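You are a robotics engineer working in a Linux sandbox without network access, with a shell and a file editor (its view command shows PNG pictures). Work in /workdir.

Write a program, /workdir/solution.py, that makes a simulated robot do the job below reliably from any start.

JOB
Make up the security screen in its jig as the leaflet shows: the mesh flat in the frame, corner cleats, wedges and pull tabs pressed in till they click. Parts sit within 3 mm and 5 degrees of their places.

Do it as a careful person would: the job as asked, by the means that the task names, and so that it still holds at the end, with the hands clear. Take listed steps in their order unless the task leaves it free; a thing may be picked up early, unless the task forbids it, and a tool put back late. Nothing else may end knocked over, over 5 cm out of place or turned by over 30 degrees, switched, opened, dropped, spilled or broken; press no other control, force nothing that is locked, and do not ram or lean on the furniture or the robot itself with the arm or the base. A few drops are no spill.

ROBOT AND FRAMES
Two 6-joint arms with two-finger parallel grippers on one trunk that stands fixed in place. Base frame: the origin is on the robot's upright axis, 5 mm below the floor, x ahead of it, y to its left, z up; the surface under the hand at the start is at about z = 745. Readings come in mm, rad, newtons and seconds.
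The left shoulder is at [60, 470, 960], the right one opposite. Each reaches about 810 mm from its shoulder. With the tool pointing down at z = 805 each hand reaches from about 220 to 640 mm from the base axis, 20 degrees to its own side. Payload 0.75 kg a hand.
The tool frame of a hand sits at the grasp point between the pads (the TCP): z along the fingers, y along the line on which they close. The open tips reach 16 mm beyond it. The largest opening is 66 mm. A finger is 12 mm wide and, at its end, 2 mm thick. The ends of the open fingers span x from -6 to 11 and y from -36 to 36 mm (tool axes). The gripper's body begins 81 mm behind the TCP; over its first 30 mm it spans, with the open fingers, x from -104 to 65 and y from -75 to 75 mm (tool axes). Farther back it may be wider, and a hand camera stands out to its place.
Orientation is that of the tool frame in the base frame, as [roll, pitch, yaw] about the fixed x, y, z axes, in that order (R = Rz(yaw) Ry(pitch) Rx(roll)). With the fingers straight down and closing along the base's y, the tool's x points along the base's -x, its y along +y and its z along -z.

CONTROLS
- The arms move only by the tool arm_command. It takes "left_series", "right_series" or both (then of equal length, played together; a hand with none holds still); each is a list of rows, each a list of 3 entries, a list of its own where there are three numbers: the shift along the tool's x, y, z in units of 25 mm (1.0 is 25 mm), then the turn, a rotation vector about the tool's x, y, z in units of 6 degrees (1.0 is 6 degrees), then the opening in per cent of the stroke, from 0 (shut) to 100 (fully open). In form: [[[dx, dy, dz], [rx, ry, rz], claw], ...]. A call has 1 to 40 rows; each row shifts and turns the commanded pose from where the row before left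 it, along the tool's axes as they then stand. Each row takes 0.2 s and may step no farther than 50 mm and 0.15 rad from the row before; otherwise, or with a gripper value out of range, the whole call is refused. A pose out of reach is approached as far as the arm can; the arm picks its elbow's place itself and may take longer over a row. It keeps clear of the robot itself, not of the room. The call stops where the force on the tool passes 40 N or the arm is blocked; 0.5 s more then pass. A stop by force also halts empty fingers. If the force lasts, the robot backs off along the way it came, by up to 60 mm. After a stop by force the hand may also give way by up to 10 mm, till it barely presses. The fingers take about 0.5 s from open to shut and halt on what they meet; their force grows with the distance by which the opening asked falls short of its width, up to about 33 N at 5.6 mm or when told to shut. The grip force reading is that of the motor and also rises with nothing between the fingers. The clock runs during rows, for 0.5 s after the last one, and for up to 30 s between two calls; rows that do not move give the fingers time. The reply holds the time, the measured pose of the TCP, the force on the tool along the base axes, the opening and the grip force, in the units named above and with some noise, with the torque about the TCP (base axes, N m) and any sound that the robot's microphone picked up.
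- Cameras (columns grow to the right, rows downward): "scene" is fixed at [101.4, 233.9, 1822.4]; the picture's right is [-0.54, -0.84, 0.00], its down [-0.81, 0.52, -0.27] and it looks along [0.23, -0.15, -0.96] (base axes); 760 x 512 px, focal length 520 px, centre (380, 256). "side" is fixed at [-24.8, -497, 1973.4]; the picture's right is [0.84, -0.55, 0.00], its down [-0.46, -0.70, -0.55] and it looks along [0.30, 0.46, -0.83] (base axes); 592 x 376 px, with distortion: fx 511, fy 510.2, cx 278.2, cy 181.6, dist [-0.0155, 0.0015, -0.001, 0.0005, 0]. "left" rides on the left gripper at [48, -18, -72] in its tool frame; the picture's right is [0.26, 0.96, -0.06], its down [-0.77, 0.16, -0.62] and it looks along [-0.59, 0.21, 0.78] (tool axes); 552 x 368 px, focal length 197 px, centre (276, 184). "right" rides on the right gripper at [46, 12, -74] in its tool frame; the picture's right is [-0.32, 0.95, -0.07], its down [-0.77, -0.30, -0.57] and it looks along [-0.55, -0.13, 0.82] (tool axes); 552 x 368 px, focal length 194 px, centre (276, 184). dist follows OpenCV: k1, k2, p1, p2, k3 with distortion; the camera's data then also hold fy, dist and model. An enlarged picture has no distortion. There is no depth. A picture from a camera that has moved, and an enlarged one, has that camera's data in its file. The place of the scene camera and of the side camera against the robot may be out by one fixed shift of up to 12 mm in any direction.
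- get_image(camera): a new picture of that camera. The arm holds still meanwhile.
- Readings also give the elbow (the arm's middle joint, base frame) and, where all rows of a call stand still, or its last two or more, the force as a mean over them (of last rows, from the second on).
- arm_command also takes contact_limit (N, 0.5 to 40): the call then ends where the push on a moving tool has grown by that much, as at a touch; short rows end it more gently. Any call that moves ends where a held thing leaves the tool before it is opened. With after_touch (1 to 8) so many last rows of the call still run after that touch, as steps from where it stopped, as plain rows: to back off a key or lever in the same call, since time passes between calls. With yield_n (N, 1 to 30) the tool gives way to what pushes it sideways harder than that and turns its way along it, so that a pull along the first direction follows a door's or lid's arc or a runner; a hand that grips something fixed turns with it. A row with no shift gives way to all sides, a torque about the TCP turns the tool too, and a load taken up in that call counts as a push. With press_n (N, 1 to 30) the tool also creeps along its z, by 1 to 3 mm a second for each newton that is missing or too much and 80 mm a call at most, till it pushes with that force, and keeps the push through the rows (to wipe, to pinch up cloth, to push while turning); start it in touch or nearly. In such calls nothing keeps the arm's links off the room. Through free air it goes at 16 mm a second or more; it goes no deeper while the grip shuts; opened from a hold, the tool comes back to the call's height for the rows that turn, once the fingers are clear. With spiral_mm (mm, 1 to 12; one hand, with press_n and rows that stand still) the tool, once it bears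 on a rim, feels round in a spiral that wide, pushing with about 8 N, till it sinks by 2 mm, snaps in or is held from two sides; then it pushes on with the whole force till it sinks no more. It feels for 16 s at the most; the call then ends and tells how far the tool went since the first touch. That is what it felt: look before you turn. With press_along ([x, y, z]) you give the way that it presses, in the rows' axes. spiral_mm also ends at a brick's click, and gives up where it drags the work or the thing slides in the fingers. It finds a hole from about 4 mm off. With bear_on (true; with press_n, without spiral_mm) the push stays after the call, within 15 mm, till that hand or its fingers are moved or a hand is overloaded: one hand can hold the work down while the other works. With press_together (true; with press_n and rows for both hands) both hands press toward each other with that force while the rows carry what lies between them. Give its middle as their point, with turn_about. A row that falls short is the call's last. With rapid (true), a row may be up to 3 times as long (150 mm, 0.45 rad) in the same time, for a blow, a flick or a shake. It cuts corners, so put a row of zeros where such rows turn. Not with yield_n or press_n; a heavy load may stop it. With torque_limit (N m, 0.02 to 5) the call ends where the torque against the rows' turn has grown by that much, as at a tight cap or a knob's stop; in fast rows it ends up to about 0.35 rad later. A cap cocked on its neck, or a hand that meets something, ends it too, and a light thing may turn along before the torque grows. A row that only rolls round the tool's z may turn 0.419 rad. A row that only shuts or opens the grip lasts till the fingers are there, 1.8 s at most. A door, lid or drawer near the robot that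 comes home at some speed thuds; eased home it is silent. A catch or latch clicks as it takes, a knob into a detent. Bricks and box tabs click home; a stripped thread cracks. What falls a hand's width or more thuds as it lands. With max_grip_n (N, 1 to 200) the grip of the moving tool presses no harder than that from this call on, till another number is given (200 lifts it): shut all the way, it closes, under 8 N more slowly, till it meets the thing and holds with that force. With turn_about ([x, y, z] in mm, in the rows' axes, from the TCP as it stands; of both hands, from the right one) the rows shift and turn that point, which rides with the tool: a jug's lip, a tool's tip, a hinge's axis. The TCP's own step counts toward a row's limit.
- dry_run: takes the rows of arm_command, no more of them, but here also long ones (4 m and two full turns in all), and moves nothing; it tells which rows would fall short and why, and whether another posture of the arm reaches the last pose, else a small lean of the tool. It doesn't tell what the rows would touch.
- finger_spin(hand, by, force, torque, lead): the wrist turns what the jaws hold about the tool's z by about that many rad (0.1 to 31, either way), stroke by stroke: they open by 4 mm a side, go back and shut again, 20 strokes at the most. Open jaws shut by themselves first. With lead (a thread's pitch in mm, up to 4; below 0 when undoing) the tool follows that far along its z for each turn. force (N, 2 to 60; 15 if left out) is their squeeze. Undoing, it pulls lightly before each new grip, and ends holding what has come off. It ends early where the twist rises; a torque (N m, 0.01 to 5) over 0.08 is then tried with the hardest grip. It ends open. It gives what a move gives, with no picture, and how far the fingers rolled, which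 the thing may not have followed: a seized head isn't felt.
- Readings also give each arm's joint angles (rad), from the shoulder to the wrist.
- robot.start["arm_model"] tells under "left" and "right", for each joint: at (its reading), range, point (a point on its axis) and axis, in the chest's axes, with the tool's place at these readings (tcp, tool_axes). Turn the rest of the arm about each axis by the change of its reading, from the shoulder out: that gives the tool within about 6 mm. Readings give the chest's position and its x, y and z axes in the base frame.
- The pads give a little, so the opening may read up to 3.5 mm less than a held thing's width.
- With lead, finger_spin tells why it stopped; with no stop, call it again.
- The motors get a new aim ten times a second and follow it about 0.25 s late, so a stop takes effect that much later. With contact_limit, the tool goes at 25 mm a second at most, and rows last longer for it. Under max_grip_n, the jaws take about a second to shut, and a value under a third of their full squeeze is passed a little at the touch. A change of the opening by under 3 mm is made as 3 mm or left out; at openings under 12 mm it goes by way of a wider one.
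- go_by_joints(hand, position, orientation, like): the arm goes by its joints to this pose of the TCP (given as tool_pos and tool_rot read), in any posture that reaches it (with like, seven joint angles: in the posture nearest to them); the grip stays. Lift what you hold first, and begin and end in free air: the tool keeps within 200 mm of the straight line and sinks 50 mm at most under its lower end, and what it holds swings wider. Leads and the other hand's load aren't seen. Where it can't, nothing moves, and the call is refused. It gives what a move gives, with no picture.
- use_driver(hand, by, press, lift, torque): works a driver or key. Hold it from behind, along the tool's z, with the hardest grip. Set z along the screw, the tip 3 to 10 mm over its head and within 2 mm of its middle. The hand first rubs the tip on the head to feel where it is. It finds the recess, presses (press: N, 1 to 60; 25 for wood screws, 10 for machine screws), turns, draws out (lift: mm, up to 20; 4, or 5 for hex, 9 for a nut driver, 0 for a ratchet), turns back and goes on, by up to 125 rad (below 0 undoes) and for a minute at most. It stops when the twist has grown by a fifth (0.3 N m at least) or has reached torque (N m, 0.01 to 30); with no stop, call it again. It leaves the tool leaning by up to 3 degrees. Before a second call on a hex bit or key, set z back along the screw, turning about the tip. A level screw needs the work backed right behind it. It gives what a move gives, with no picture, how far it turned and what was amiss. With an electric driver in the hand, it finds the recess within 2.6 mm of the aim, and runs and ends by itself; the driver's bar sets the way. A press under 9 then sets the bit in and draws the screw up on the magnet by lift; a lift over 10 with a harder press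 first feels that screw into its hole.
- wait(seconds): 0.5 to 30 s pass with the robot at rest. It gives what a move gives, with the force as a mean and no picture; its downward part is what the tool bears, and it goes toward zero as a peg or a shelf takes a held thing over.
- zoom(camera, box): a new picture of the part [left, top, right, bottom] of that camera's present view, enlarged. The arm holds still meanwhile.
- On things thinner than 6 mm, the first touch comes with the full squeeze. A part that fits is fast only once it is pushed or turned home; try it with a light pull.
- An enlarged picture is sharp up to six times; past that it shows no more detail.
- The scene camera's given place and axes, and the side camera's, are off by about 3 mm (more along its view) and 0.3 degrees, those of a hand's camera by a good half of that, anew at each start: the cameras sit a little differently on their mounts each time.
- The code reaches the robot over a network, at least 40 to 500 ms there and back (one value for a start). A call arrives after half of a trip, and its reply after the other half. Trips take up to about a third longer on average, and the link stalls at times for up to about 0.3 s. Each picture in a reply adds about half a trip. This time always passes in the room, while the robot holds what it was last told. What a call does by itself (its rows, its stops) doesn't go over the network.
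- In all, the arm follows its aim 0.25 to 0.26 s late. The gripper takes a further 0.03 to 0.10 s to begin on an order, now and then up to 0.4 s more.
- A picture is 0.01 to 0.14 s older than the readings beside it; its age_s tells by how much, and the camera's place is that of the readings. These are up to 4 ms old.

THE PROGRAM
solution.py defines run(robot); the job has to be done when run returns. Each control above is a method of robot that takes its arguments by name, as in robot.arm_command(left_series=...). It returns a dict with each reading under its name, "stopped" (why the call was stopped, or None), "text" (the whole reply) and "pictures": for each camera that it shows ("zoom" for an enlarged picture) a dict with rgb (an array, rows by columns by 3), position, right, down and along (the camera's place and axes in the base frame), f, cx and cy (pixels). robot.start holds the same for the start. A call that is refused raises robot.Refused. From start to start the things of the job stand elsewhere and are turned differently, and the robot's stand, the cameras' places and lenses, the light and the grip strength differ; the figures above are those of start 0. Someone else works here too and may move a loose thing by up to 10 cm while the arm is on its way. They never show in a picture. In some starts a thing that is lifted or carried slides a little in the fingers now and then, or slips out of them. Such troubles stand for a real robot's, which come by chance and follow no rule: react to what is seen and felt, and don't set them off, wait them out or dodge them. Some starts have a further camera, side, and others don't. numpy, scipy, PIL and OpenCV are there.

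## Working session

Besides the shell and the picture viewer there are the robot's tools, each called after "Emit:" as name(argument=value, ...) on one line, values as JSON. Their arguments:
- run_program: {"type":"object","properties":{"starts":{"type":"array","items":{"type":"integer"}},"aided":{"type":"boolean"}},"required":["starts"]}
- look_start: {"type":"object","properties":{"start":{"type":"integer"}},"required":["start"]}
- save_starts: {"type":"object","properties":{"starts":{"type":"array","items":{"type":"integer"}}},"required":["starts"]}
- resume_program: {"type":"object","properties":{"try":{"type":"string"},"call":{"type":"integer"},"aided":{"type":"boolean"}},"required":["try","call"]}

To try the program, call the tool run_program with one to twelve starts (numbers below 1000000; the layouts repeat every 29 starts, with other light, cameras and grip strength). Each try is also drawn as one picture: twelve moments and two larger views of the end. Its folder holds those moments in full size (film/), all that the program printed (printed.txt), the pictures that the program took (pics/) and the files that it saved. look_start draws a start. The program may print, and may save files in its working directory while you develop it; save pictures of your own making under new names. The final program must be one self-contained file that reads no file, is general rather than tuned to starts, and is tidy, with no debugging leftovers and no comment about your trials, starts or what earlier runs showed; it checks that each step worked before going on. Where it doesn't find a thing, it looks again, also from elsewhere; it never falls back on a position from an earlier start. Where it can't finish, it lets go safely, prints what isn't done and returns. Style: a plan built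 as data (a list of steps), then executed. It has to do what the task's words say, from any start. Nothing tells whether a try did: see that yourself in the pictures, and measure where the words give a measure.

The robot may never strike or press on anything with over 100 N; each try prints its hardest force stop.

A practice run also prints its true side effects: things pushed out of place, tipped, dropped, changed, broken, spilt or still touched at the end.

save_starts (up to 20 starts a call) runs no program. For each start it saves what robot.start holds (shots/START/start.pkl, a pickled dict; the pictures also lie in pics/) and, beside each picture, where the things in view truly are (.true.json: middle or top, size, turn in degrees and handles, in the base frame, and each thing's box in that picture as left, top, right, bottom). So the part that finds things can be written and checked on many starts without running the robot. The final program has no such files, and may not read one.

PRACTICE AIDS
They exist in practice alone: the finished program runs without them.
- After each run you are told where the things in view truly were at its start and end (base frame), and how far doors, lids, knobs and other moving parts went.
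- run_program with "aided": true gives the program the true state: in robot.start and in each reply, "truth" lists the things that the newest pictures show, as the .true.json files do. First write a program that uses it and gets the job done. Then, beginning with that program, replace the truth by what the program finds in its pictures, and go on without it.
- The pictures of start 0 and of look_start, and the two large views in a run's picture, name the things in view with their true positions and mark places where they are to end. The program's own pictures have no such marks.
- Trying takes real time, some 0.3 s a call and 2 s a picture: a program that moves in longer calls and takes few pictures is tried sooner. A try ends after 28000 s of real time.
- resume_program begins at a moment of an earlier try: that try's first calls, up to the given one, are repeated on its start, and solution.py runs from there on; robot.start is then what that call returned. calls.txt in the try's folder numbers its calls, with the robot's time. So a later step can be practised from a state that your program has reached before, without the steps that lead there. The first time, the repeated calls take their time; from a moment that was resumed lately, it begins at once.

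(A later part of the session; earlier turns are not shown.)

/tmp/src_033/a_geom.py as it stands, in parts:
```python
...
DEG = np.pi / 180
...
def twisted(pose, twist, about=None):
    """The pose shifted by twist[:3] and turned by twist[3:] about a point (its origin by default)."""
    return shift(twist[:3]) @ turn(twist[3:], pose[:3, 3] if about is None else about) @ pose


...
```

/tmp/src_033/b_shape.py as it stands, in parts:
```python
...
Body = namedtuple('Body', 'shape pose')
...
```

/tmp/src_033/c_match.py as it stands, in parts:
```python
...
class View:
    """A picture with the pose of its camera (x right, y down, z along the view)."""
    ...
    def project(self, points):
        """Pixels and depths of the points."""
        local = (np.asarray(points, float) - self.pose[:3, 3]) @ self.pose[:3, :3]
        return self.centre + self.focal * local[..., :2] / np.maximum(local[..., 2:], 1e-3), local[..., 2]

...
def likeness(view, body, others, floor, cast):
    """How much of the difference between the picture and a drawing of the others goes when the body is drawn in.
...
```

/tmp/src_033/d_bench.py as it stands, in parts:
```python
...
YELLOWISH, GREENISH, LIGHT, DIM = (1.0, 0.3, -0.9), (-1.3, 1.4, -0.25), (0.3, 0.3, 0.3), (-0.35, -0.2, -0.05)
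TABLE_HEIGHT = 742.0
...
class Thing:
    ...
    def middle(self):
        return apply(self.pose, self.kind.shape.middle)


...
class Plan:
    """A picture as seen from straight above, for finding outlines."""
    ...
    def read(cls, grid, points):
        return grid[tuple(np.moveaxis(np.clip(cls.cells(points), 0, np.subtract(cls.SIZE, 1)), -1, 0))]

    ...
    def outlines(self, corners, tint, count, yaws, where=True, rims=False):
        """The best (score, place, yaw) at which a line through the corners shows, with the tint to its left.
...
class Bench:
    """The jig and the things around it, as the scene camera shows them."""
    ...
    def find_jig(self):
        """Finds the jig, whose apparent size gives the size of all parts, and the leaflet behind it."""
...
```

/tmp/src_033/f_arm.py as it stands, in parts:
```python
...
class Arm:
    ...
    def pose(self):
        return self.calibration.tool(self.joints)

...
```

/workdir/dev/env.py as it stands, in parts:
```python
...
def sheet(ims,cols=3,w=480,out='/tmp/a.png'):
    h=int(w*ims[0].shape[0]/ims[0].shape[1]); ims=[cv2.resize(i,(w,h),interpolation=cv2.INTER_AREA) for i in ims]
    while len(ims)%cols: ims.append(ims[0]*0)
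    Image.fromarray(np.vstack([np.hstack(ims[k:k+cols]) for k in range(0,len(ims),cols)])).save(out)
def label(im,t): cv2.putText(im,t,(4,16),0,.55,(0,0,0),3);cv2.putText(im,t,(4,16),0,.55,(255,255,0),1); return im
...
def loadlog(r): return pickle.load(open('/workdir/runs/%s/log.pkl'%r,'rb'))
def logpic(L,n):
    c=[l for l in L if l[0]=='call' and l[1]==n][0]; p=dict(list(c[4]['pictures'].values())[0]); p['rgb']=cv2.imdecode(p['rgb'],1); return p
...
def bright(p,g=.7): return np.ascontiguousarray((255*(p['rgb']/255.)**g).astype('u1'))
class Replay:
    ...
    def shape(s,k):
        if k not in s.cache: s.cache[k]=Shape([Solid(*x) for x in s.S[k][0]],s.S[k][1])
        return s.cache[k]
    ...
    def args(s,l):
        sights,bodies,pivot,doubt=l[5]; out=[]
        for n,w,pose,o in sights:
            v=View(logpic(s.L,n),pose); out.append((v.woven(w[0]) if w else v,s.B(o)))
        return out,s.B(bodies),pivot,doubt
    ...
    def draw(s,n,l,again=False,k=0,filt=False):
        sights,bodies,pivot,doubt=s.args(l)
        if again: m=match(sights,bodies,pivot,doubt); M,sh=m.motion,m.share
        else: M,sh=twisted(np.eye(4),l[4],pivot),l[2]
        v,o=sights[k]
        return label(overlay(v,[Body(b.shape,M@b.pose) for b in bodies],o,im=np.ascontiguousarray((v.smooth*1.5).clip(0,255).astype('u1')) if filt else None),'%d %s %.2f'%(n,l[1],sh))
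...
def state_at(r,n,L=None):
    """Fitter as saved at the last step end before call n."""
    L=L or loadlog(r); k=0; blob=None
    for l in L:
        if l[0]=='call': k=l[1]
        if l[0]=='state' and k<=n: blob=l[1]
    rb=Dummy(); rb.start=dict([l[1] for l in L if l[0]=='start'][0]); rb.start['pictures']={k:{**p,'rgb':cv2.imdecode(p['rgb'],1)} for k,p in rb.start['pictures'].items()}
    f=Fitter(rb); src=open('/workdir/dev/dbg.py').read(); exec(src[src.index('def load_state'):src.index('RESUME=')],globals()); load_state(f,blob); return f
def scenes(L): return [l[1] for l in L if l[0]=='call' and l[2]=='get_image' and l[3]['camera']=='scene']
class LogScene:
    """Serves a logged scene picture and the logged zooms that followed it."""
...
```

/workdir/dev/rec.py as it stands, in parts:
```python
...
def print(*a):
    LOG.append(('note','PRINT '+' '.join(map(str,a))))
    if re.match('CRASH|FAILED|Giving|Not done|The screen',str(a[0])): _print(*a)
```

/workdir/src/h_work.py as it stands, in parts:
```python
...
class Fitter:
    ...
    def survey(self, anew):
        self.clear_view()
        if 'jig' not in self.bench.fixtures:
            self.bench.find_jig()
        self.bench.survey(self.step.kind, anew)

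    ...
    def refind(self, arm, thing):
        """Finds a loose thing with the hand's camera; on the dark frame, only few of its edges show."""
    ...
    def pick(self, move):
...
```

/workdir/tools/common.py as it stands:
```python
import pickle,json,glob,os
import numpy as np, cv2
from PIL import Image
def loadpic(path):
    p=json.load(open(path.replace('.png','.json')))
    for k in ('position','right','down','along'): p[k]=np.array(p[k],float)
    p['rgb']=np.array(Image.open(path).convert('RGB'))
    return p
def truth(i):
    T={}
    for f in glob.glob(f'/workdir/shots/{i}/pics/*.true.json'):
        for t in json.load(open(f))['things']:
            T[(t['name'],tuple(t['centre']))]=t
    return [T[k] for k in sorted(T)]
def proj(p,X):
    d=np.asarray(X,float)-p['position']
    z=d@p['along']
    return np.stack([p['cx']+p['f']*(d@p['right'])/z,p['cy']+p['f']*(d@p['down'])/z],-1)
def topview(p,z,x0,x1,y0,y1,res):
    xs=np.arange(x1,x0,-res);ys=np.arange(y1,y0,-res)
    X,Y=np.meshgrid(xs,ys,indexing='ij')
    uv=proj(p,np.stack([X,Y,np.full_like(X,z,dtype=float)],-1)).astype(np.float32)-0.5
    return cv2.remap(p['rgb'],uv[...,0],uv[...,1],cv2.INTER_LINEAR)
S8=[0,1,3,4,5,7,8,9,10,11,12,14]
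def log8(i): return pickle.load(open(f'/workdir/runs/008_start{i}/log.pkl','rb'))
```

```bash
cd /workdir && cat src/d_bench.py
```

```text
# ---------------------------------------------------------------- what lies on the bench

# faces: the ways a part can lie, the usual ones first; tint: the weights of log colour that make it stand out.
Kind = namedtuple('Kind', 'name shape outline count symmetric tint faces rare_faces')
YELLOWISH, GREENISH, LIGHT, DIM = (1.0, 0.3, -0.9), (-1.3, 1.4, -0.25), (0.3, 0.3, 0.3), (-0.35, -0.2, -0.05)
TABLE_HEIGHT = 742.0
CERTAIN, SURE, LIKELY = 1.3, 1.05, 0.75
UNDRAWN = {'board': 1.0, 'mesh': 0.62}  # These don't look like their drawings, so their likeness is taken for granted.
HALF_TURN = turn(np.pi * Z)


def rolled(*angles):
    return [turn(angle * DEG * X) for angle in angles]


def trapezium(length, width, mitre=0.0):
    x, y = length / 2, width / 2
    return np.array([(-x, -y), (x, -y), (x - mitre, y), (mitre - x, y), (-x, -y)])


def part_kinds(scale):
    """The kinds of loose things, the large ones first."""
    angle = np.array([(-24, -24), (24, -24), (24, -9), (-9, -9), (-9, 24), (-24, 24), (-24, -24)])
    flat, toppled, anyhow = (rolled(0), []), (rolled(0), rolled(180, 90, -90)), (rolled(0, 49, 90, 180), [])
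    rows = (('board', board_solids(), trapezium(140, 156), 1, True, YELLOWISH, *flat),
            ('mesh', mesh_solids(), trapezium(178, 118), 1, True, DIM, *flat),
            ('long bar', bar_solids(FRAME_LONG, False), trapezium(239, 36, 36), 2, False, GREENISH, *toppled),
            ('short bar', bar_solids(FRAME_SHORT, True), trapezium(179, 36, 36), 2, False, GREENISH, *toppled),
            ('long wedge', wedge_solids(103.5, 92), trapezium(207, 16), 2, True, DIM, *anyhow),
            ('short wedge', wedge_solids(57, 56.4), trapezium(114, 16), 2, True, DIM, *anyhow),
            ('cleat', cleat_solids(), angle, 4, False, LIGHT, *toppled),
            ('tab', tab_solids(), trapezium(28, 28), 2, True, DIM, rolled(90, 0), []))
    return {name: Kind(name, Shape(solids, scale), outline * scale, *rest) for name, solids, outline, *rest in rows}


class Thing:
    """A loose thing, with the covariance of its pose about its middle and how well its model fitted the picture."""

    def __init__(self, kind, pose, doubt, merit=SURE):
        self.kind, self.pose, self.doubt, self.merit = kind, pose, doubt, merit
        self.clicked = self.seated = self.unclear = self.handled = False

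    @property
    def body(self):
        return Body(self.kind.shape, self.pose)

    @property
    def middle(self):
        return apply(self.pose, self.kind.shape.middle)


def corners_of(body):
    return apply(body.pose, body.shape.corners)


def lying(shape, face, x, y, yaw, floor):
    """The pose of a shape that lies on the given face, with its middle above (x, y)."""
    pose = turn(yaw * Z) @ face @ shift(-shape.middle)
    return shift(x, y, floor - apply(pose, shape.corners)[:, 2].min()) @ pose


class Plan:
    """A picture as seen from straight above, for finding outlines."""
    STEP, CORNER, SIZE = 2.5, np.array([100.0, -800.0]), (340, 640)
    PLACES = np.moveaxis(np.indices(SIZE), 0, -1) * STEP + CORNER

    def __init__(self, view, beyond_table):
        self.view, self.height = view, TABLE_HEIGHT + 10
        pixels = view.project(np.dstack([self.PLACES, np.full(self.SIZE, self.height)]))[0]
        tones = cv2.GaussianBlur(np.log(sample(view.rgb, pixels) + 20), (0, 0), 0.9)
        reach = np.min([np.linalg.norm(self.PLACES - point[:2], axis=2) for point in SHOULDERS.values()], 0)
        self.shown = view.shows(pixels) & ~beyond_table
        self.free = self.shown & (reach < 780) & (np.abs(self.PLACES - (600, 30)) < (405, 660)).all(2)
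        self.contrast = cv2.morphologyEx(tones, cv2.MORPH_GRADIENT, np.ones((3, 3))).max(2)
        self.even = self.free & (self.contrast < 0.12)
        self.cast = np.median(tones[self.even], axis=0) if self.even.any() else np.zeros(3, np.float32)
        self.tones, self.ground = tones - self.cast, np.full(self.SIZE, -0.08, np.float32)
        self.change, self.changed = np.zeros(self.SIZE, np.float32), np.zeros(self.SIZE, bool)
        self.murky = np.zeros(self.SIZE, bool)  # Where dark parts show only as a change.

    @classmethod
    def cells(cls, points):
        return np.round((points[..., :2] - cls.CORNER) / cls.STEP).astype(np.int32)

    @classmethod
    def area(cls, points):
        """The cells within the hull of the points."""
        mask = np.zeros(cls.SIZE, np.uint8)
        return cv2.fillConvexPoly(mask, cv2.convexHull(cls.cells(points)[:, ::-1]), 1).astype(bool)

    @classmethod
    def read(cls, grid, points):
        return grid[tuple(np.moveaxis(np.clip(cls.cells(points), 0, np.subtract(cls.SIZE, 1)), -1, 0))]

    def lifted(self, place, height):
        """Where a thing that shows at this place of the plan really is, if it is that high."""
        eye = self.view.pose[:3, 3]
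        return eye[:2] + (place - eye[:2]) * (eye[2] - height) / (eye[2] - self.height)

    def beyond_table(self):
        """The cells outside the hull of the even patches that have the table's colour."""
        count, labels = cv2.connectedComponents(cv2.erode(np.uint8(self.even), np.ones((7, 7))))
        grey = [k for k in range(1, count) if np.ptp(np.median(self.tones[labels == k], axis=0)) < 0.18]
        return self.free & ~self.area(self.PLACES[cv2.dilate(np.uint8(np.isin(labels, grey)), np.ones((11, 11))) > 0])

    def compare(self, earlier):
        """Marks the cells around which things look otherwise than in an earlier plan."""
        change = self.tones - earlier.tones
        change -= np.median(change[self.free], axis=0)
        self.change = np.abs(change - cv2.blur(np.clip(change, -0.05, 0.05), (61, 61))).mean(2)
        self.changed = cv2.blur(np.float32(self.change > 0.08), (11, 11)) > 0.1

    def cover(self, body, but=False):
        """Rules out what the body hides."""
        eye, corners = self.view.pose[:3, 3], corners_of(body)
        stretch = (eye[2] - self.height) / np.maximum(eye[2] - corners[:, 2:], 20)
        self.free &= ~self.area(eye + (corners - eye) * stretch) | but

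    def note(self, thing):
        """Takes in a known thing.  Wedges lie on the board, and a dropped part may lie on the mesh or the frame."""
        if thing.kind.name == 'board':
            self.ground[self.area(corners_of(thing.body))] = -0.4
        elif thing.merit >= SURE or thing.seated:
            self.cover(thing.body, self.changed & (thing.seated or thing.kind.name == 'mesh'))

    def outlines(self, corners, tint, count, yaws, where=True, rims=False):
        """The best (score, place, yaw) at which a line through the corners shows, with the tint to its left.

        With rims, the tint may also be in the line alone.
        """
        slope = np.array(np.gradient(np.maximum(self.tones @ np.float32(tint), self.ground)))
        slope = np.where(self.murky & (tint == DIM), np.gradient(np.maximum(self.change, 0.05)), slope)
        slope *= self.shown / np.sqrt((slope ** 2).sum(0) + 0.02 ** 2)
        radius = np.linalg.norm(corners, axis=1).max()
        rim = int(radius / self.STEP) + 3
        slope = np.pad(slope, ((0, 0), (rim, rim), (rim, rim)))
        best, angles = np.zeros(self.SIZE, np.float32), np.zeros(self.SIZE)
        for yaw in np.arange(*yaws, 3.5 / radius):
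            turned, sides = np.asarray(corners) @ turn(yaw * Z)[:2, :2].T, []
            for a, b in zip(turned, turned[1:]):
                inward = np.float32(unit(b - a)[::-1] * (-1, 1))
                field = inward[0] * slope[0] + inward[1] * slope[1]
                if rims:
                    field = np.maximum(field, -0.8 * np.roll(field, -np.round(1.6 * inward).astype(int), (0, 1)))
                points = np.linspace(a, b, 4 + int(np.linalg.norm(b - a) / 22))[1:-1] - inward
                cells = np.round(points / self.STEP).astype(int) + rim
                sides.append(sum(field[i:i + self.SIZE[0], j:j + self.SIZE[1]] for i, j in cells) / len(cells))
            score = 0.6 * sum(sides) / len(sides) + 0.4 * np.minimum.reduce(sides)
            angles[score > best] = yaw
            best = np.maximum(best, score)
        best, found = (best + 0.2 * self.changed) * self.free * where, []
        for _ in range(count):
            cell = np.unravel_index(best.argmax(), self.SIZE)
            found.append((best[cell], self.PLACES[cell], angles[cell]))
            best[np.linalg.norm(self.PLACES - self.PLACES[cell], axis=2) < 15] = 0
        return found


def overlap(*things):
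    """The share of the smaller of two things' footprints that lies within the other."""
    first, second = (Plan.area(corners_of(thing.body)) for thing in things)
    return (first & second).sum() / max(min(first.sum(), second.sum()), 1)


class Bench:
    """The jig and the things around it, as the scene camera shows them."""

    def __init__(self, robot):
        self.robot = robot
        self.things, self.lost, self.vain_searches = [], [], Counter()
        self.fixtures = {f'trunk {k}': Body(Shape([solid]), np.eye(4)) for k, solid in enumerate(trunk_solids())}
        self.overview = self.latest = self.earlier = self.scale = self.kinds = self.footprints = None
        self.beyond_table = np.zeros(Plan.SIZE, bool)

    @property
    def jig(self):
        return self.fixtures['jig'].pose

    def bodies(self, *but):
        return [*self.fixtures.values(), *(thing.body for thing in self.things if thing not in but)]

    def of_kind(self, name):
        return [thing for thing in self.things if thing.kind.name == name]

    def loose(self, name):
        return [thing for thing in self.of_kind(name) if not thing.seated]

    def on_jig(self, point):
        return (np.abs(apply(inv(self.jig), point)) < self.fixtures['jig'].shape.high)[:2].all()

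    def from_edge(self, point):
        """How far the point is from the edge of the table."""
        return Plan.STEP * Plan.read(cv2.distanceTransform(np.uint8(~self.beyond_table), cv2.DIST_L2, 3), point)

    def in_board(self, kind, pose):
        """Whether this is the pose of a wedge that stands in a groove of the board."""
        places = [inv(board.pose) @ pose for board in self.of_kind('board') if 'wedge' in kind.name]
        return any(place[2, 2] > 0.97 and abs(wrap(4 * heading(place))) < 4 * 8 * DEG
                   and np.abs(place[:2, 3]).max() < 80 * self.scale for place in places)

    def lose(self, thing):
        self.things.remove(thing)
        self.lost.append(thing)

    def times_lost(self, thing):
        return sum(other.kind is thing.kind and np.linalg.norm(other.middle - thing.middle) < 10 for other in self.lost)

    def prepared(self, view, kind, point):
        return view.woven(point) if kind.name == 'mesh' else view

    def look(self):
        self.overview = View(self.robot.get_image(camera='scene')['pictures']['scene'])
        return Plan(self.overview, self.beyond_table)

    def close_up(self, point, radius):
        view = self.overview
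        pixel, depth = view.project(point)
        half = view.size * np.clip(view.focal * (radius + 15) / depth / view.size[1], 1 / 12, 1 / 2)
        pixel = np.clip(pixel, half, view.size - half)
        box = np.clip(np.r_[pixel - half, pixel + half], 0, np.tile(view.size, 2))
        return View(self.robot.zoom(camera='scene', box=box.tolist())['pictures']['zoom'])

    def find_jig(self):
        """Finds the jig, whose apparent size gives the size of all parts, and the leaflet behind it."""
        plan, trials = self.look(), []
        for scale in (0.94, 0.98, 1.02, 1.06):
            trials.append((*plan.outlines(trapezium(280, 220) * scale, YELLOWISH, 1, (0, np.pi))[0], scale))
        _, place, yaw, scale = max(trials, key=lambda trial: trial[0])
        pose = shift(*place, TABLE_HEIGHT + PLATE * scale) @ turn((yaw - np.pi) * Z)
        view = self.close_up(pose[:3, 3], 185)
        eye = view.pose[:3, 3]
        for size in (5.0, 1.0):
            ray = np.r_[unit(pose[:3, 3] - eye), 0, 0, 0] * 5 * size
            doubt = doubt_of(size, (0.02, 0.02, 0.3 * size)) + np.outer(ray, ray)
            found = match([(view, [])], [Body(Shape(jig_solids(), scale), pose)], pose[:3, 3], doubt)
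            pose = found.motion @ pose
            ratio = (eye[2] - TABLE_HEIGHT) / (eye[2] - pose[2, 3] + PLATE * scale)
            pose[:3, 3], scale = eye + ratio * (pose[:3, 3] - eye), scale * ratio
        if found.share < 0.35:
            raise Trouble('the jig is not to be seen')
        self.scale, self.kinds, self.beyond_table = scale, part_kinds(scale), plan.beyond_table()
        self.fixtures['jig'] = Body(Shape(jig_solids(), scale), pose)

        behind = (plan.PLACES - pose[:2, 3]) @ pose[:2, :2]
        where = (np.abs(behind[..., 0]) < 250) & (behind[..., 1] > 110) & (behind[..., 1] < 330)
        lower_edge = [(x, 0) for x in (-215, -100, 0, 100, 215)]
        score, place, yaw = plan.outlines(lower_edge, LIGHT, 1, (-120 * DEG, -60 * DEG), where)[0]
        if score > 0.2:
            self.fixtures['leaflet'] = Body(Shape(leaflet_solids()), shift(*place, TABLE_HEIGHT) @ turn(yaw * Z))

    def floor_under(self, points, *but):
        return heights_under(points, self.bodies(*but), TABLE_HEIGHT)

    def free_places(self, thing, face):
        """Poses in which the thing could lie firmly on the table or on the work, and how awkward they are."""
        shape, jig = thing.kind.shape, self.fixtures['jig']
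        worktop, work, heights = Plan.area(self.footprints), Plan.area(corners_of(jig)), np.full(Plan.SIZE, TABLE_HEIGHT)
        heights[work] = self.floor_under(Plan.PLACES[work], thing)
        for body in self.bodies(thing, *(other for other in self.things if other.seated)):
            if body is not jig:
                heights[Plan.area(corners_of(body))] = np.inf
        explained = cv2.dilate(np.uint8(work | Plan.area(corners_of(thing.body))), np.ones((13, 13)))
        strange = cv2.dilate(np.uint8(self.latest.contrast > 0.2) * (1 - explained), np.ones((7, 7)))
        points = shape.points[np.argsort(shape.rank)[:60]]
        spread = apply(lying(shape, face, 0, 0, 0, 0), points)[:, :2]
        ends = np.c_[spread > 0.4 * spread.max(0), spread < 0.4 * spread.min(0)]
        found = []
        for level in (0, PLATE, PLATE + STOP_HEIGHT, PLATE + BAR_HEIGHT):
            floor = TABLE_HEIGHT + level * self.scale
            room = cv2.distanceTransform(np.uint8(heights < floor + 1), cv2.DIST_L2, 3) * Plan.STEP * worktop
            middles = Plan.PLACES[::6, ::6][((room > 10) & (work | (level == 0)))[::6, ::6]]
            poses = np.array([lying(shape, face, 0, 0, yaw * DEG, floor) for yaw in range(0, 360, 10)])
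            poses = (np.array([shift(x, y, 0) for x, y in middles]).reshape(-1, 1, 4, 4) @ poses).reshape(-1, 4, 4)
            outline = points @ poses[:, :2, :3].transpose(0, 2, 1) + poses[:, None, :2, 3]
            least, borne = Plan.read(room, outline).min(1), Plan.read(heights, outline) > floor - 1
            hidden = (level > 0) * (0.5 + 9 * thing.unclear) + 3 * (level > PLATE + STOP_HEIGHT and thing.kind.tint == DIM)
            costs = (np.linalg.norm(poses[:, :2, 3] - self.jig[:2, 3], axis=1) / 1500 + hidden
                     + 2 * np.maximum(1 - least / 40, 0) ** 2 + 0.8 * (1 - borne.mean(1))
                     + 6 * Plan.read(strange, outline).any(1))
            firm = (least > 8) & (borne @ ends).all(1)
            found.append((poses[firm], costs[firm]))
        return (np.concatenate(column) for column in zip(*found))

    def support(self, kind, face, place, yaw):
        """The height of what a thing at this place would lie on, and whether it would lie level."""
        shape = kind.shape
        if kind.name == 'board':
            return TABLE_HEIGHT, True
        if kind.name == 'mesh':
            return TABLE_HEIGHT + REST_HEIGHT, True
        pose = lying(shape, face, *place, yaw, TABLE_HEIGHT)
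        if self.in_board(kind, pose):
            return TABLE_HEIGHT + BOARD_FLOOR * self.scale, True
        low, floor, high = np.percentile(self.floor_under(apply(pose, shape.points[shape.rank < 0.1])), (20, 75, 92))
        return floor, high - low < 1

    def examine(self, plan, kind, place, yaw, faces):
        """Takes a closer look at an outline; gives the thing in the pose that fits best."""
        shape, trials, sight, view = kind.shape, [], None, None
        for face in faces:
            floor, level = self.support(kind, face, place, yaw)
            lean = 1.0 if level else 4.0
            x, y = plan.lifted(place, floor + 0.7 * np.ptp(apply(face, shape.corners)[:, 2]))
            if not view:
                sight = self.close_up([x, y, floor], shape.radius) if plan.view is self.overview else plan.view
                view = self.prepared(sight, kind, [x, y, floor])
                view.glaring = kind.tint == GREENISH and plan.read(plan.tones, place).mean() > -0.1
            ways = 4 if shape.radius < 45 or kind.name == 'board' else 2
            for way in range(ways // 2 if kind.symmetric and abs(face[2, 2]) > 0.99 else ways):
                pose = lying(shape, face, x, y, yaw + way * 2 * np.pi / ways, floor)
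                axes = turn(heading(pose) * Z)
                roll = 4.0 if kind.name == 'tab' else 0.5 * lean ** 2
                slack = 9.0 if kind.name in UNDRAWN else 4.0
                doubt = doubt_of((slack, slack, 0.2 * lean ** 2), (roll, 0.1 * lean ** 2, 220 / shape.radius), axes)
                found = match([(view, self.bodies())], [Body(shape, pose)], apply(pose, shape.middle), doubt)
                doubt = doubt_of((1.5 * lean, 1.5 * lean, lean), (2 * roll + 2, lean, 50 / shape.radius), axes)
                thing = Thing(kind, found.motion @ pose, doubt)
                like = UNDRAWN.get(kind.name) or likeness(sight, thing.body, self.bodies(), TABLE_HEIGHT, plan.cast)
                thing.merit = min(like + found.share, 5 * like) * ~Plan.read(self.beyond_table, thing.middle)
                thing.unclear = kind.tint == DIM and (not level or self.on_jig(thing.middle))
                trials.append((like + found.share / 2 + 0.02 * (face is kind.faces[0]), thing))
            if level and floor > TABLE_HEIGHT + 1 and trials[0][1].merit > SURE:
                break
        return max(trials, key=lambda trial: trial[0])[1]

    def missing(self, kind):
        return len(self.of_kind(kind.name)) < kind.count

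    def candidates(self, plan, kind, where):
        """Adds the missing things of this kind that the plan shows beyond doubt; gives the doubtful ones."""
        for thing in self.things:
            plan.note(thing)
        doubtful, yaws = [], (0, np.pi * (2 - kind.symmetric))
        for score, place, yaw in plan.outlines(kind.outline, kind.tint, 12, yaws, where, kind.name not in UNDRAWN):
            if score > 0.4 and self.missing(kind) and plan.read(plan.free, place):
                thing = self.examine(plan, kind, place, yaw, kind.faces)
                if thing.merit < LIKELY and score > 0.7 and kind.rare_faces:
                    thing = self.examine(plan, kind, place, yaw, kind.faces + kind.rare_faces)
                telling = np.clip(score - 0.78, 0, 0.17) * (thing.unclear and plan.read(plan.murky, place))
                thing.merit += min(score, 1) - 0.8 + 5 * telling - 0.1 * self.times_lost(thing)
                if thing.merit >= (SURE if kind.name in UNDRAWN else CERTAIN):
                    self.things.append(thing)
                    plan.note(thing)
                elif thing.merit > LIKELY - 0.1 * self.vain_searches[kind.name]:
                    doubtful.append(thing)
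        return doubtful

    def fill_in(self, doubtful):
        """Takes the best of the doubtful things for those that are missing, unless another part lies there."""
        for thing in sorted(doubtful, key=lambda thing: -thing.merit):
            rivals = [other for other in self.things if not (other.seated or {thing.kind.name, other.kind.name} & {*UNDRAWN})]
            if self.missing(thing.kind) and all(overlap(thing, other) < 0.4 for other in rivals):
                self.things.append(thing)

    def find(self, plan, wanted, elsewhere=False):
        """Looks for the wanted kind all over the plan, and for other missing things in the given cells."""
        doubtful = [thing for thing in self.loose(wanted) if thing.merit < SURE]
        self.things = [thing for thing in self.things if thing not in doubtful]
        for kind in self.kinds.values():
            where = kind.name == wanted or elsewhere
            found = self.candidates(plan, kind, where) if self.missing(kind) and np.any(where) else []
            if kind.name in UNDRAWN:
                self.fill_in(found)
            else:
                doubtful += found
        self.fill_in(doubtful)

    def mesh_on_frame(self, margin=0.0):
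        """The pose of the mesh against the frame, taken to lie half sunk into its recess; None if it isn't there."""
        shape, pose = self.kinds['mesh'].shape, self.jig @ shift((BAR_LEDGE + BAR_HEIGHT) / 2 * self.scale * Z)
        view = self.close_up(pose[:3, 3], shape.radius + margin)
        pose, share = match_weave(view, Body(shape, pose))
        frame = [thing.body for thing in self.things if thing.seated]
        if share < 0.33 or not frame:
            return None
        sights = [(view, [Body(shape, pose), self.fixtures['jig']])]
        return inv(match(sights, frame, self.jig[:3, 3], doubt_of((1.5, 1.5, 0.01), (0.01, 0.01, 0.5))).motion) @ pose

    def survey(self, wanted, anew):
        """Looks for the wanted kind, and for other things where something has changed since the last look anew.

        Things on the jig are left as they are known, as the hands have seen them better.
        """
        def holds_good(thing):
            moved = plan.changed[Plan.area(corners_of(thing.body))].mean() > 0.1
            return self.on_jig(thing.middle) or not moved and (thing.merit >= SURE or thing.kind.name != wanted)

        plan, work = self.look(), Plan.area(corners_of(self.fixtures['jig']))
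        plan.compare(self.latest or plan)
        self.things, self.latest = list(filter(holds_good, self.things)), plan
        plan.compare(self.earlier or plan)
        plan.murky = work & (not anew)
        boards = set(self.of_kind('board'))
        if 'leaflet' in self.fixtures:
            plan.cover(self.fixtures['leaflet'])
        if wanted == 'mesh' and not self.of_kind('mesh'):
            pose = self.mesh_on_frame()
            self.things += [Thing(self.kinds['mesh'], pose, doubt_of(2, 1))] * (pose is not None)
        self.find(plan, wanted, not self.earlier or plan.changed)
        for board in set(self.of_kind('board')) - boards:
            self.things.remove(board)
            self.things.append(self.examine(plan, board.kind, board.middle[:2], heading(board.pose), rolled(0)))
        if anew or not self.earlier:
            self.earlier = plan
        for mesh in self.of_kind('mesh'):
            under = shift(*mesh.middle[:2], TABLE_HEIGHT) @ turn(heading(mesh.pose) * Z)
            self.fixtures.setdefault('rest', Body(Shape(rest_solids()), under))
        if self.footprints is None:
            self.footprints = np.vstack([corners_of(self.fixtures['jig']), *(corners_of(t.body) for t in self.things)])
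```

```bash
cd /workdir && cat > /tmp/t.py <<'E'
exec(open('/workdir/dev/env.py').read())
ims=[]
for r,n,pt in (('034_start27',447,(235,240,754)),('034_start227',1,(461,330,748)),('034_start227',174,(461,330,748))):
    L=loadlog(r); n=[k for k in scenes(L) if k>=n][0]; p=logpic(L,n); v=View(p); u=v.project(np.array(pt,float))[0].astype(int)
    im=bright(p); c=im[max(u[1]-70,0):u[1]+70,max(u[0]-105,0):u[0]+105]; print(n,u,c.shape)
    ims+= [label(cv2.circle(im.copy(),tuple(int(x) for x in u),25,(255,0,0),1),'%s %d'%(r,n)),cv2.resize(c,(760,512),interpolation=cv2.INTER_CUBIC)]
sheet(ims,2,620)
E
python3 /tmp/t.py
```

```text
448 [273 427] (140, 210, 3)
5 [358 395] (140, 210, 3)
176 [358 395] (140, 210, 3)
```

View /tmp/a.png

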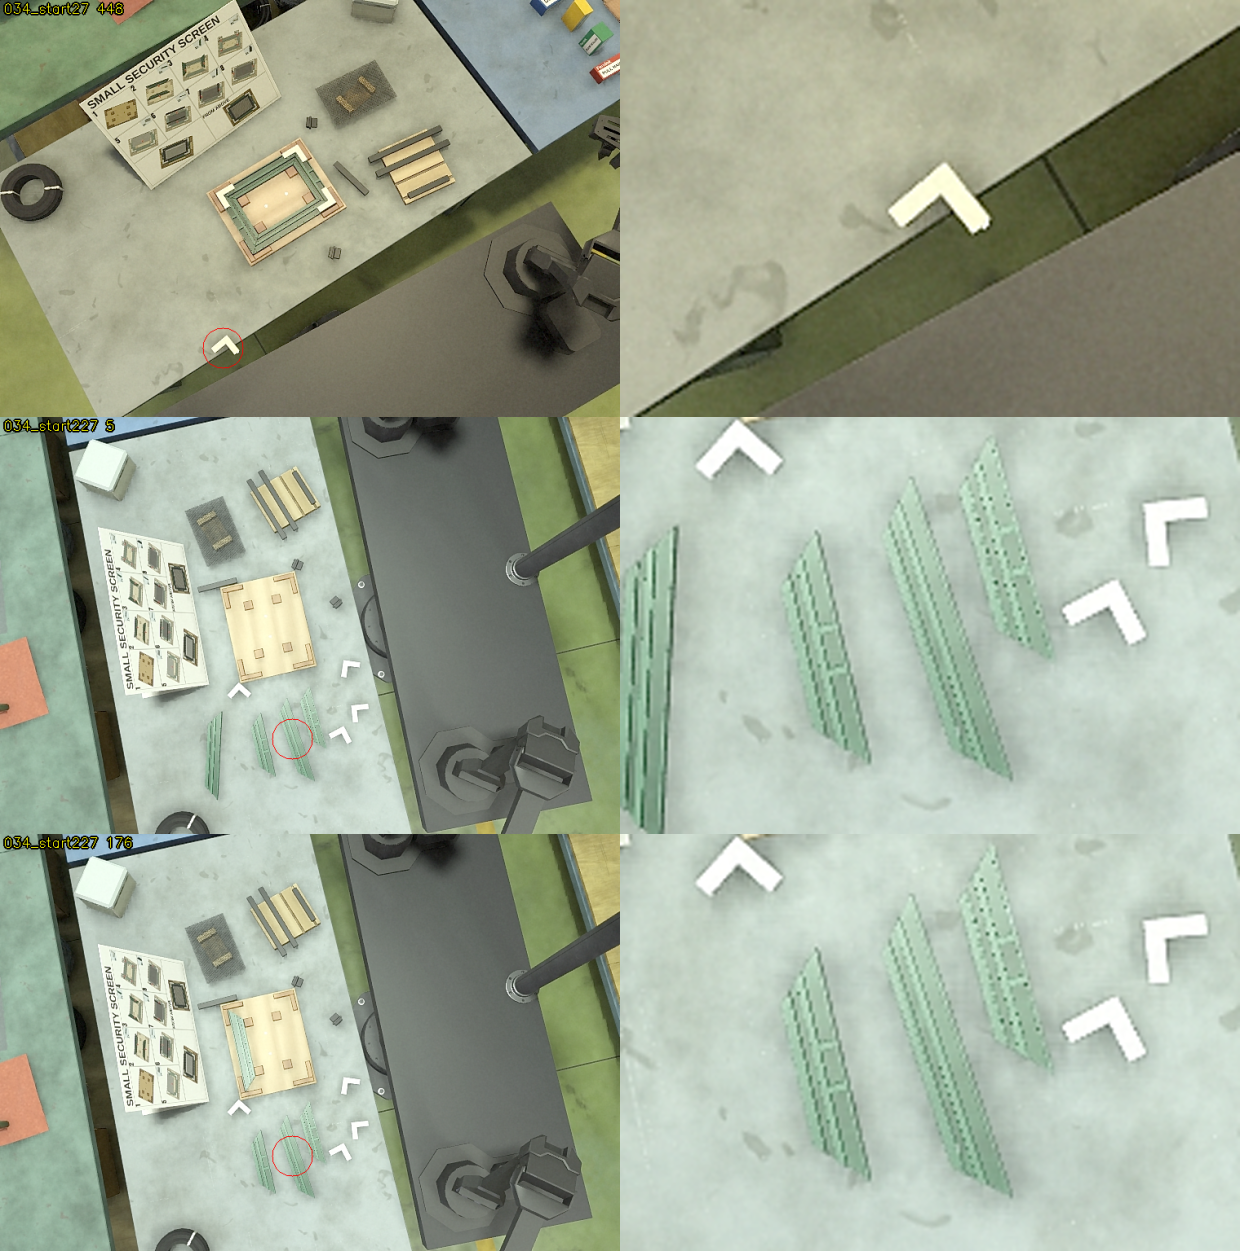

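```bash
cd /workdir && cat > dev/refind.py <<'E'
exec(open('/workdir/dev/env.py').read())
def traced(b,kinds):
    ex=Bench.examine
    def examine(s,plan,kind,place,yaw,faces):
        t=ex(s,plan,kind,place,yaw,faces)
        if kind.name in kinds: print('  exam',kind.name,place,'yaw %.0f'%(yaw/DEG),'->',t.middle.round(),'merit %.2f'%t.merit,'up %.1f'%t.pose[2,2])
        return t
    Bench.examine=examine
def first(r,kinds):
    L=loadlog(r); S=scenes(L); b=Bench(LogScene(L,S[0])); b.find_jig(); b.robot=LogScene(L,S[1]); traced(b,kinds); b.survey('long bar',True)
    print([(t.kind.name,t.middle[:2].round().tolist(),round(t.merit,2)) for t in b.things if t.kind.name in kinds]); return b
E
cat > /tmp/t.py <<'E'
exec(open('/workdir/dev/refind.py').read())
b=first('034_start227',('long bar','short bar'))
p=b.latest; p.free=p.shown
print([(round(float(s),2),pl,round(y/DEG)) for s,pl,y in p.outlines(b.kinds['long bar'].outline,GREENISH,6,(0,2*np.pi),True,True)])
E
python3 /tmp/t.py; grep -n "def likeness" -A32 src/c_match.py; grep -n "glaring" src/*.py
```

```text
  exam long bar [672.5 327.5] yaw 256 -> [676. 331. 749.] merit 1.50 up 1.0
  exam long bar [457.5 337.5] yaw 279 -> [457. 338. 749.] merit 1.23 up 1.0
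  exam short bar [545. 330.] yaw 273 -> [545. 332. 749.] merit 1.42 up 1.0
  exam short bar [402.5 290. ] yaw 277 -> [402. 288. 749.] merit 0.63 up 1.0
  exam short bar [402.5 290. ] yaw 277 -> [402. 288. 749.] merit 0.63 up 1.0
  exam short bar [402.5 275. ] yaw 268 -> [402. 287. 749.] merit 0.98 up 1.0
  exam short bar [397.5 305. ] yaw 286 -> [394. 305. 749.] merit 0.25 up 1.0
  exam short bar [ 397.5 -325. ] yaw 121 -> [ 391. -323.  764.] merit -2.17 up 1.0
  exam short bar [417.5 290. ] yaw 124 -> [419. 288. 749.] merit -1.07 up 1.0
  exam short bar [415. 325.] yaw 339 -> [422. 324. 754.] merit -2.80 up 1.0
  exam short bar [442.5 280. ] yaw 238 -> [438. 280. 754.] merit -3.99 up 1.0
  exam short bar [437.5 300. ] yaw 307 -> [440. 302. 754.] merit -5.36 up 1.0
  exam short bar [200. 205.] yaw 92 -> [200. 205. 749.] merit -0.70 up 1.0
[('long bar', [676.0, 331.0], np.float64(1.65)), ('long bar', [457.0, 338.0], np.float64(1.32)), ('short bar', [545.0, 332.0], np.float64(1.53)), ('short bar', [402.0, 287.0], np.float64(0.86))]
[(0.95, array([672.5, 327.5]), 256), (0.89, array([457.5, 337.5]), 279), (0.77, array([680. , 342.5]), 263), (0.64, array([457.5, 322.5]), 274), (0.61, array([455. , 352.5]), 286), (0.6, array([547.5, 302.5]), 275)]
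88:def likeness(view, body, others, floor, cast):
89-    """How much of the difference between the picture and a drawing of the others goes when the body is drawn in.
90-
91-    cast is the log colour in which the camera sees the grey table.
92-    """
93-    def features(tones):
94-        tones = (tones - tones.mean((1, 2), keepdims=True)) @ (np.eye(3) - 0.17)
95-        return tones.reshape(len(tones), -1)
96-
97-    def misfit(bodies):
98-        drawn = features(drawings(view, pixels, bodies, floor))
99-        return np.min([cdist(gain * drawn, seen, 'sqeuclidean') / (seen ** 2).sum(1) for gain in (0.55, 0.75, 1.0)])
100-
101-    corners, depth = view.project(apply(body.pose, body.shape.corners))
102-    millimetre = view.focal / max(depth.mean(), 40)
103-    rim = np.clip(corners[:, None] + 5 * millimetre * np.array(QUARTERS), -1e4, 1e4)
104-    area = cv2.fillConvexPoly(np.zeros(view.rgb.shape[:2], np.uint8), cv2.convexHull(np.int32(rim).reshape(-1, 2)), 1)
105-    pixels = np.random.default_rng(0).permutation(np.argwhere(area)[:, ::-1])[:2000]
106-    if len(pixels) < 100:
107-        return 0.0
108-    shifts = 0.4 * millimetre * (np.argwhere(np.ones((13, 13))) - 6)
109-    seen = features(sample(np.log(view.smooth + 20), pixels + shifts[:, None]) - cast)
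110-    return 1 - misfit([body, *others]) / misfit(others)
111-
112-
113-def visible_edges(view, bodies, others, most=700):
114-    """Points on those edges of the bodies that should show in the view, with the contrast to expect."""
115-    eye, found = view.pose[:3, 3], []
116-    for shape, pose in bodies:
117-        points, tangents = apply(pose, shape.points), shape.tangents @ pose[:3, :3].T
118-        pixels, depth = view.project(points)
119-        run = view.project(points + Shape.SPACING * tangents)[0] - pixels
120-        rank = shape.rank / np.maximum(np.linalg.norm(run, axis=1), 1e-6)
src/c_match.py:20:        self.glaring = False  # In glare, a dark part may look lighter than what it lies on.
src/c_match.py:150:    return Edges(points[use], across[use], (unit(contrast) * sure[:, None])[use] * (not view.glaring),
src/d_bench.py:307:                view.glaring = kind.tint == GREENISH and plan.read(plan.tones, place).mean() > -0.1
```

```bash
cd /workdir && cat > /tmp/t.py <<'E'
exec(open('/workdir/dev/refind.py').read())
R=Replay('034_start227'); L=R.L
f=state_at('034_start227',174,L); b=f.bench
print([(t.kind.name,t.middle[:2].round().tolist(),round(float(t.merit),2)) for t in b.things])
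ims=[]
for a,c in ((5,14),(176,179)):
  cast=Plan(View(logpic(L,a)),b.beyond_table).cast
  for n,l in R.pick('examine',a,c):
    s,B,pv,d=R.args(l)
    if np.linalg.norm(pv[:2]-(457,338))<40:
        M=twisted(np.eye(4),l[4],pv)
        print(n,pv.round(),'r %.0f'%B[0].shape.radius,'share %.2f'%l[2],l[4][:3].round(1),'like %.2f'%likeness(s[0][0],Body(B[0].shape,M@B[0].pose),s[0][1],TABLE_HEIGHT,cast))
        if len(ims)<6: ims.append(R.draw(n,l))
sheet(ims,3,420)
E
python3 /tmp/t.py
```

```text
[('mesh', [567.0, -265.0], 1.36), ('short bar', [545.0, 332.0], 1.53), ('long wedge', [416.0, -304.0], 1.52), ('long wedge', [381.0, -324.0], 1.69), ('short wedge', [588.0, -119.0], 1.36), ('short wedge', [303.0, -346.0], 1.54), ('cleat', [337.0, 349.0], 1.66), ('cleat', [272.0, 296.0], 1.68), ('cleat', [274.0, 178.0], 1.75), ('cleat', [579.0, 186.0], 1.54), ('tab', [361.0, -135.0], 1.6), ('tab', [277.0, -11.0], 1.5), ('short bar', [453.0, 364.0], 1.07), ('board', [360.0, -325.0], 1.71), ('long bar', [541.0, 23.0], 1.06)]
11 [458. 338. 749.] r 116 share 0.46 [-0.8 -1.1  0. ] like 0.50
11 [458. 338. 749.] r 116 share 0.33 [-8.4 -0.7 -0. ] like 0.13
12 [458. 323. 749.] r 116 share 0.41 [1.1 0.2 0. ] like 0.39
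12 [458. 323. 749.] r 116 share 0.33 [-6.4  0.2 -0. ] like 0.13
13 [455. 353. 749.] r 116 share 0.44 [ 0.1 -1.   0. ] like 0.50
13 [455. 353. 749.] r 116 share 0.33 [-7.7 -2.8 -0. ] like 0.09
```

View /tmp/a.png

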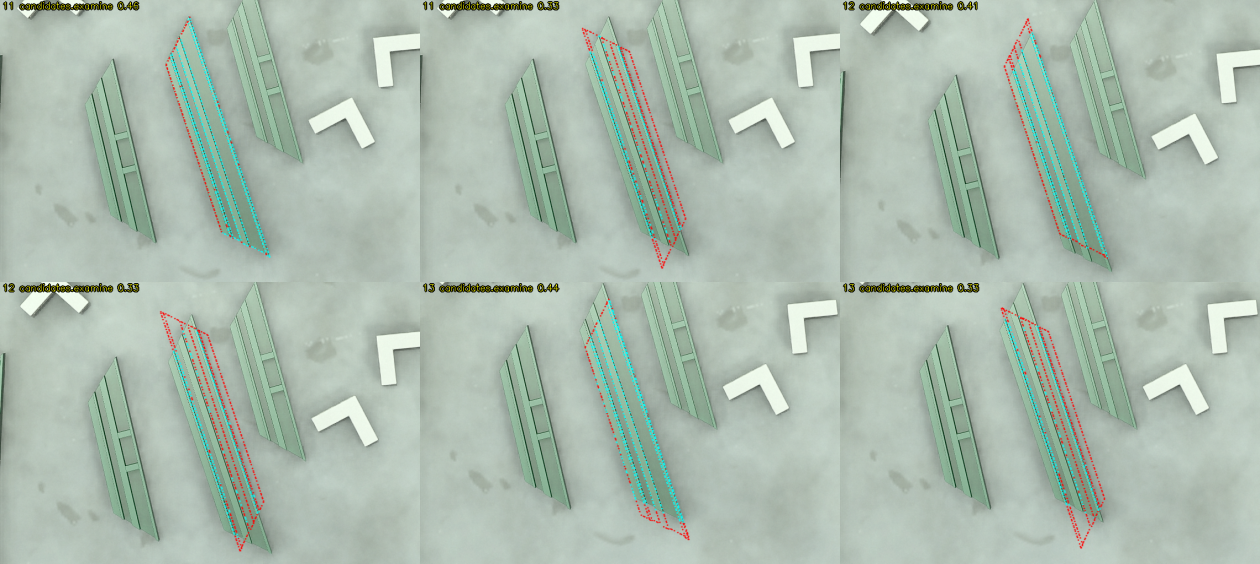

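```bash
cd /workdir && ls dev | tr '\n' ' '; ls runs/*/log.pkl | cut -d/ -f2 | cut -d_ -f1 | uniq -c | tail -22 | tr '\n' ' '; echo; python3 tools/show.py 034_start28 0 1700 n | cut -c1-150 | grep -v "watch_load" | awk '/STEP 9/{p=1} p' | head -90
```

```text
b2 bench cap.py dbg.py dims.py dims_bar.py dims_fing.py dims_jig.py dims_rest.py drop.py env.py lib0.py mid.py mk_scenes.py mkbench.py old_shape.py rec.py refind.py rehearse.py start.pkl t_cal.py t_change.py t_draw.py t_exam.py t_face.py t_hand.py t_like.py t_like2.py t_mesh.py t_phantom.py t_plan.py t_refind.py t_route.py t_slide.py t_survey.py t_survey2.py t_weave.py truth0.pkl truth1.pkl truth10.pkl truth11.pkl truth12.pkl truth14.pkl truth3.pkl truth4.pkl truth5.pkl truth7.pkl truth8.pkl truth9.pkl x1.py x2.py x3.py x4.py x4b.py x5.py x6.py       1 009       1 010       1 011       3 012       1 013       1 014       3 016       8 018      10 019       3 020       8 021      12 022      12 023      11 024      12 025      12 026      12 028       1 029       1 030       1 031       6 033      12 034 
494 STEP 9 far long wedge
495    survey lw1.7[ 399 -341  758] lw1.8[ 357 -336  758]
505    pick w 15.0 in hand [-0.9 -0.  -0.7 -0.4  0.2 -0.1]
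529    lower [ 0.8 -0.4  0.4 -0.2 -0.2 -0.3]
555    press 6.0 False
561 arm_command None ['heard: snap']
562    press 30.0 True
564    seat right cost 0.7 at [-54.3   0.    9.6] z [10.  0.] off [-0.6 -0.  -1.1 -4.2  0.4 -0.2] click True
564 STEP 10 near long wedge
577    survey lw1.8[ 357 -336  758]
588    pick w 14.8 in hand [-1.7  0.7 -3.9  1.   1.   0.3]
599    lower [ 0.3  0.2  1.4  0.1  0.1 -0.2]
624    press 6.0 False
631    press 30.0 False
651    lower [-0.5 -0.4  1.9  0.1  0.1 -0.2]
669    press 6.0 False
676    press 30.0 False
680    review True [ 3.8 -1.   5.2  1.4 -1.2  0. ] TRUE d[ 5  2 -5] tilt 90 vs 2
680    seat right cost 0.8 at [54.3  0.   9.6] z [-10.   0.] off [ 3.8 -1.   5.2  1.4 -1.2  0. ] click False
684    touch -2.8
686    press 30.0 False
688    review True [ 1.2 -2.   5.4  2.2 -1.8 -0.2] TRUE d[ 3 -1 -7] tilt 49 vs 3
699    pick w 13.9 in hand [ 0.7 -0.4  0.1  0.2  0.   0.7]
709    lower [-0.2  0.4  2.2  0.3 -0.2  0.1]
734    press 6.0 False
741    press 30.0 False
745    review True [ 0.4 -1.4  0.4  0.1 -0.   0.2] TRUE d[-3  3 -1] tilt 90 vs 0
745    seat left cost 0.7 at [-54.3   0.    9.6] z [10.  0.] off [ 0.4 -1.4  0.4  0.1 -0.   0.2] click False
751    touch 8.3
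756 arm_command stopped in row 2 (right hand): the force on the tool passed its limit at 40 N (the readings are from after the stop); the commanded po
756    press 30.0 False
758    review False [-0.  0. -0.  0.  0.  0.] TRUE d[-2  3  0] tilt 71 vs 0
764    touch 8.3
769 arm_command stopped in row 2 (right hand): the force on the tool passed its limit at 43 N (the readings are from after the stop); the commanded po
769    press 33.0 False
771    review False [-0.  0. -0.  0.  0.  0.] TRUE d[0 2 0] tilt 90 vs 0
776    touch 8.8
780 arm_command stopped in row 2 (right hand): the force on the tool passed its limit at 44 N (the readings are from after the stop); the commanded po
780    press 36.0 False
782    review True [-2.3 -1.2  1.1  0.3  0.7  0.3] TRUE d[ 1  0 -1] tilt 90 vs 1
793    pick w 13.8 in hand [-0.1 -0.   0.3  0.2  0.3  0.6]
804    lower [-0.8 -0.3  0.7 -0.1 -0.1  0. ]
829    press 6.0 False
836    press 30.0 False
840    review True [ 1.2 -1.5  2.7  1.   0.9 -0. ] TRUE d[-2  4 -3] tilt 90 vs 1
840    seat left cost 0.7 at [-54.3   0.    9.6] z [10.  0.] off [ 1.2 -1.5  2.7  1.   0.9 -0. ] click False
848    touch 5.0
854    press 30.0 False
856    review True [ 0.1 -0.6  3.6  2.3  0.6 -0.2] TRUE d[-4  3 -4] tilt 90 vs 2
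860    touch 5.1
866 arm_command stopped in row 2 (right hand): the force on the tool passed its limit at 42 N (the readings are from after the stop); the commanded po
866    press 33.0 False
868    review True [ 0.   0.3 -0.1 -0.1  0.  -0. ] TRUE d[-4  3  0] tilt 90 vs 0
873    touch 8.6
878 arm_command stopped in row 2 (right hand): the force on the tool passed its limit at 44 N (the readings are from after the stop); the commanded po
878    press 36.0 False
880    review False [-0.  0. -0.  0.  0.  0.] TRUE d[-3  3  0] tilt 90 vs 0
893    pick w 13.8 in hand [ 0.1  0.1  1.   0.   0.3 -0.3]
907    lower [0.1 0.9 1.9 0.3 0.  0.2]
932    press 6.0 False
939    press 30.0 False
943    review False [-0.  0. -0.  0.  0.  0.] TRUE d[-4  3  0] tilt 90 vs 0
943    seat left cost 0.7 at [-54.3   0.    9.6] z [10.  0.] off [-0.  0. -0.  0.  0.  0.] click False
950    touch 8.6
955 arm_command stopped in row 2 (right hand): the force on the tool passed its limit at 42 N (the readings are from after the stop); the commanded po
955    press 30.0 False
957    review False [-0.  0. -0.  0.  0.  0.] TRUE d[-4  3  0] tilt 90 vs 0
962    touch 8.7
967 arm_command stopped in row 2 (right hand): the force on the tool passed its limit at 40 N (the readings are from after the stop); the commanded po
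967    press 33.0 False
969    review False [-0.  0. -0.  0.  0.  0.] TRUE d[-4  3  0] tilt 90 vs 0
974    touch 8.6
978 arm_command stopped in row 2 (right hand): the force on the tool passed its limit at 43 N (the readings are from after the stop); the commanded po
978    press 36.0 False
980    review True [-2.1 -0.7  1.4  0.5  1.   0.6] TRUE d[-4  1 -2] tilt 90 vs 1
991    pick w 13.8 in hand [-0.7 -0.3  0.3  0.1  0.9  0.1]
1003    lower [ 1.   1.2  2.8  0.4 -0.1 -0.1]
1019    press 6.0 False
1026    press 30.0 False
1030    review True [-2.9 -1.6  3.   1.   0.1 -0. ] TRUE d[-3  0 -3] tilt 90 vs 1
1030    seat left cost 0.7 at [-54.3   0.    9.6] z [10.  0.] off [-2.9 -1.6  3.   1.   0.1 -0. ] click False
1036    touch 5.8
1041 arm_command stopped in row 2 (right hand): the force on the tool passed its limit at 43 N (the readings are from after the stop); the commanded p
1041    press 30.0 False
1043    review True [ 0.   0.3 -0.1 -0.1  0.  -0. ] TRUE d[-3  3  0] tilt 90 vs 0
1048    touch 8.8
1053 arm_command stopped in row 2 (right hand): the force on the tool passed its limit at 40 N (the readings are from after the stop); the commanded p
1053    press 33.0 False
1055    review False [-0.  0. -0.  0.  0.  0.] TRUE d[-3  3  0] tilt 90 vs 0
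1060    touch 8.6
```

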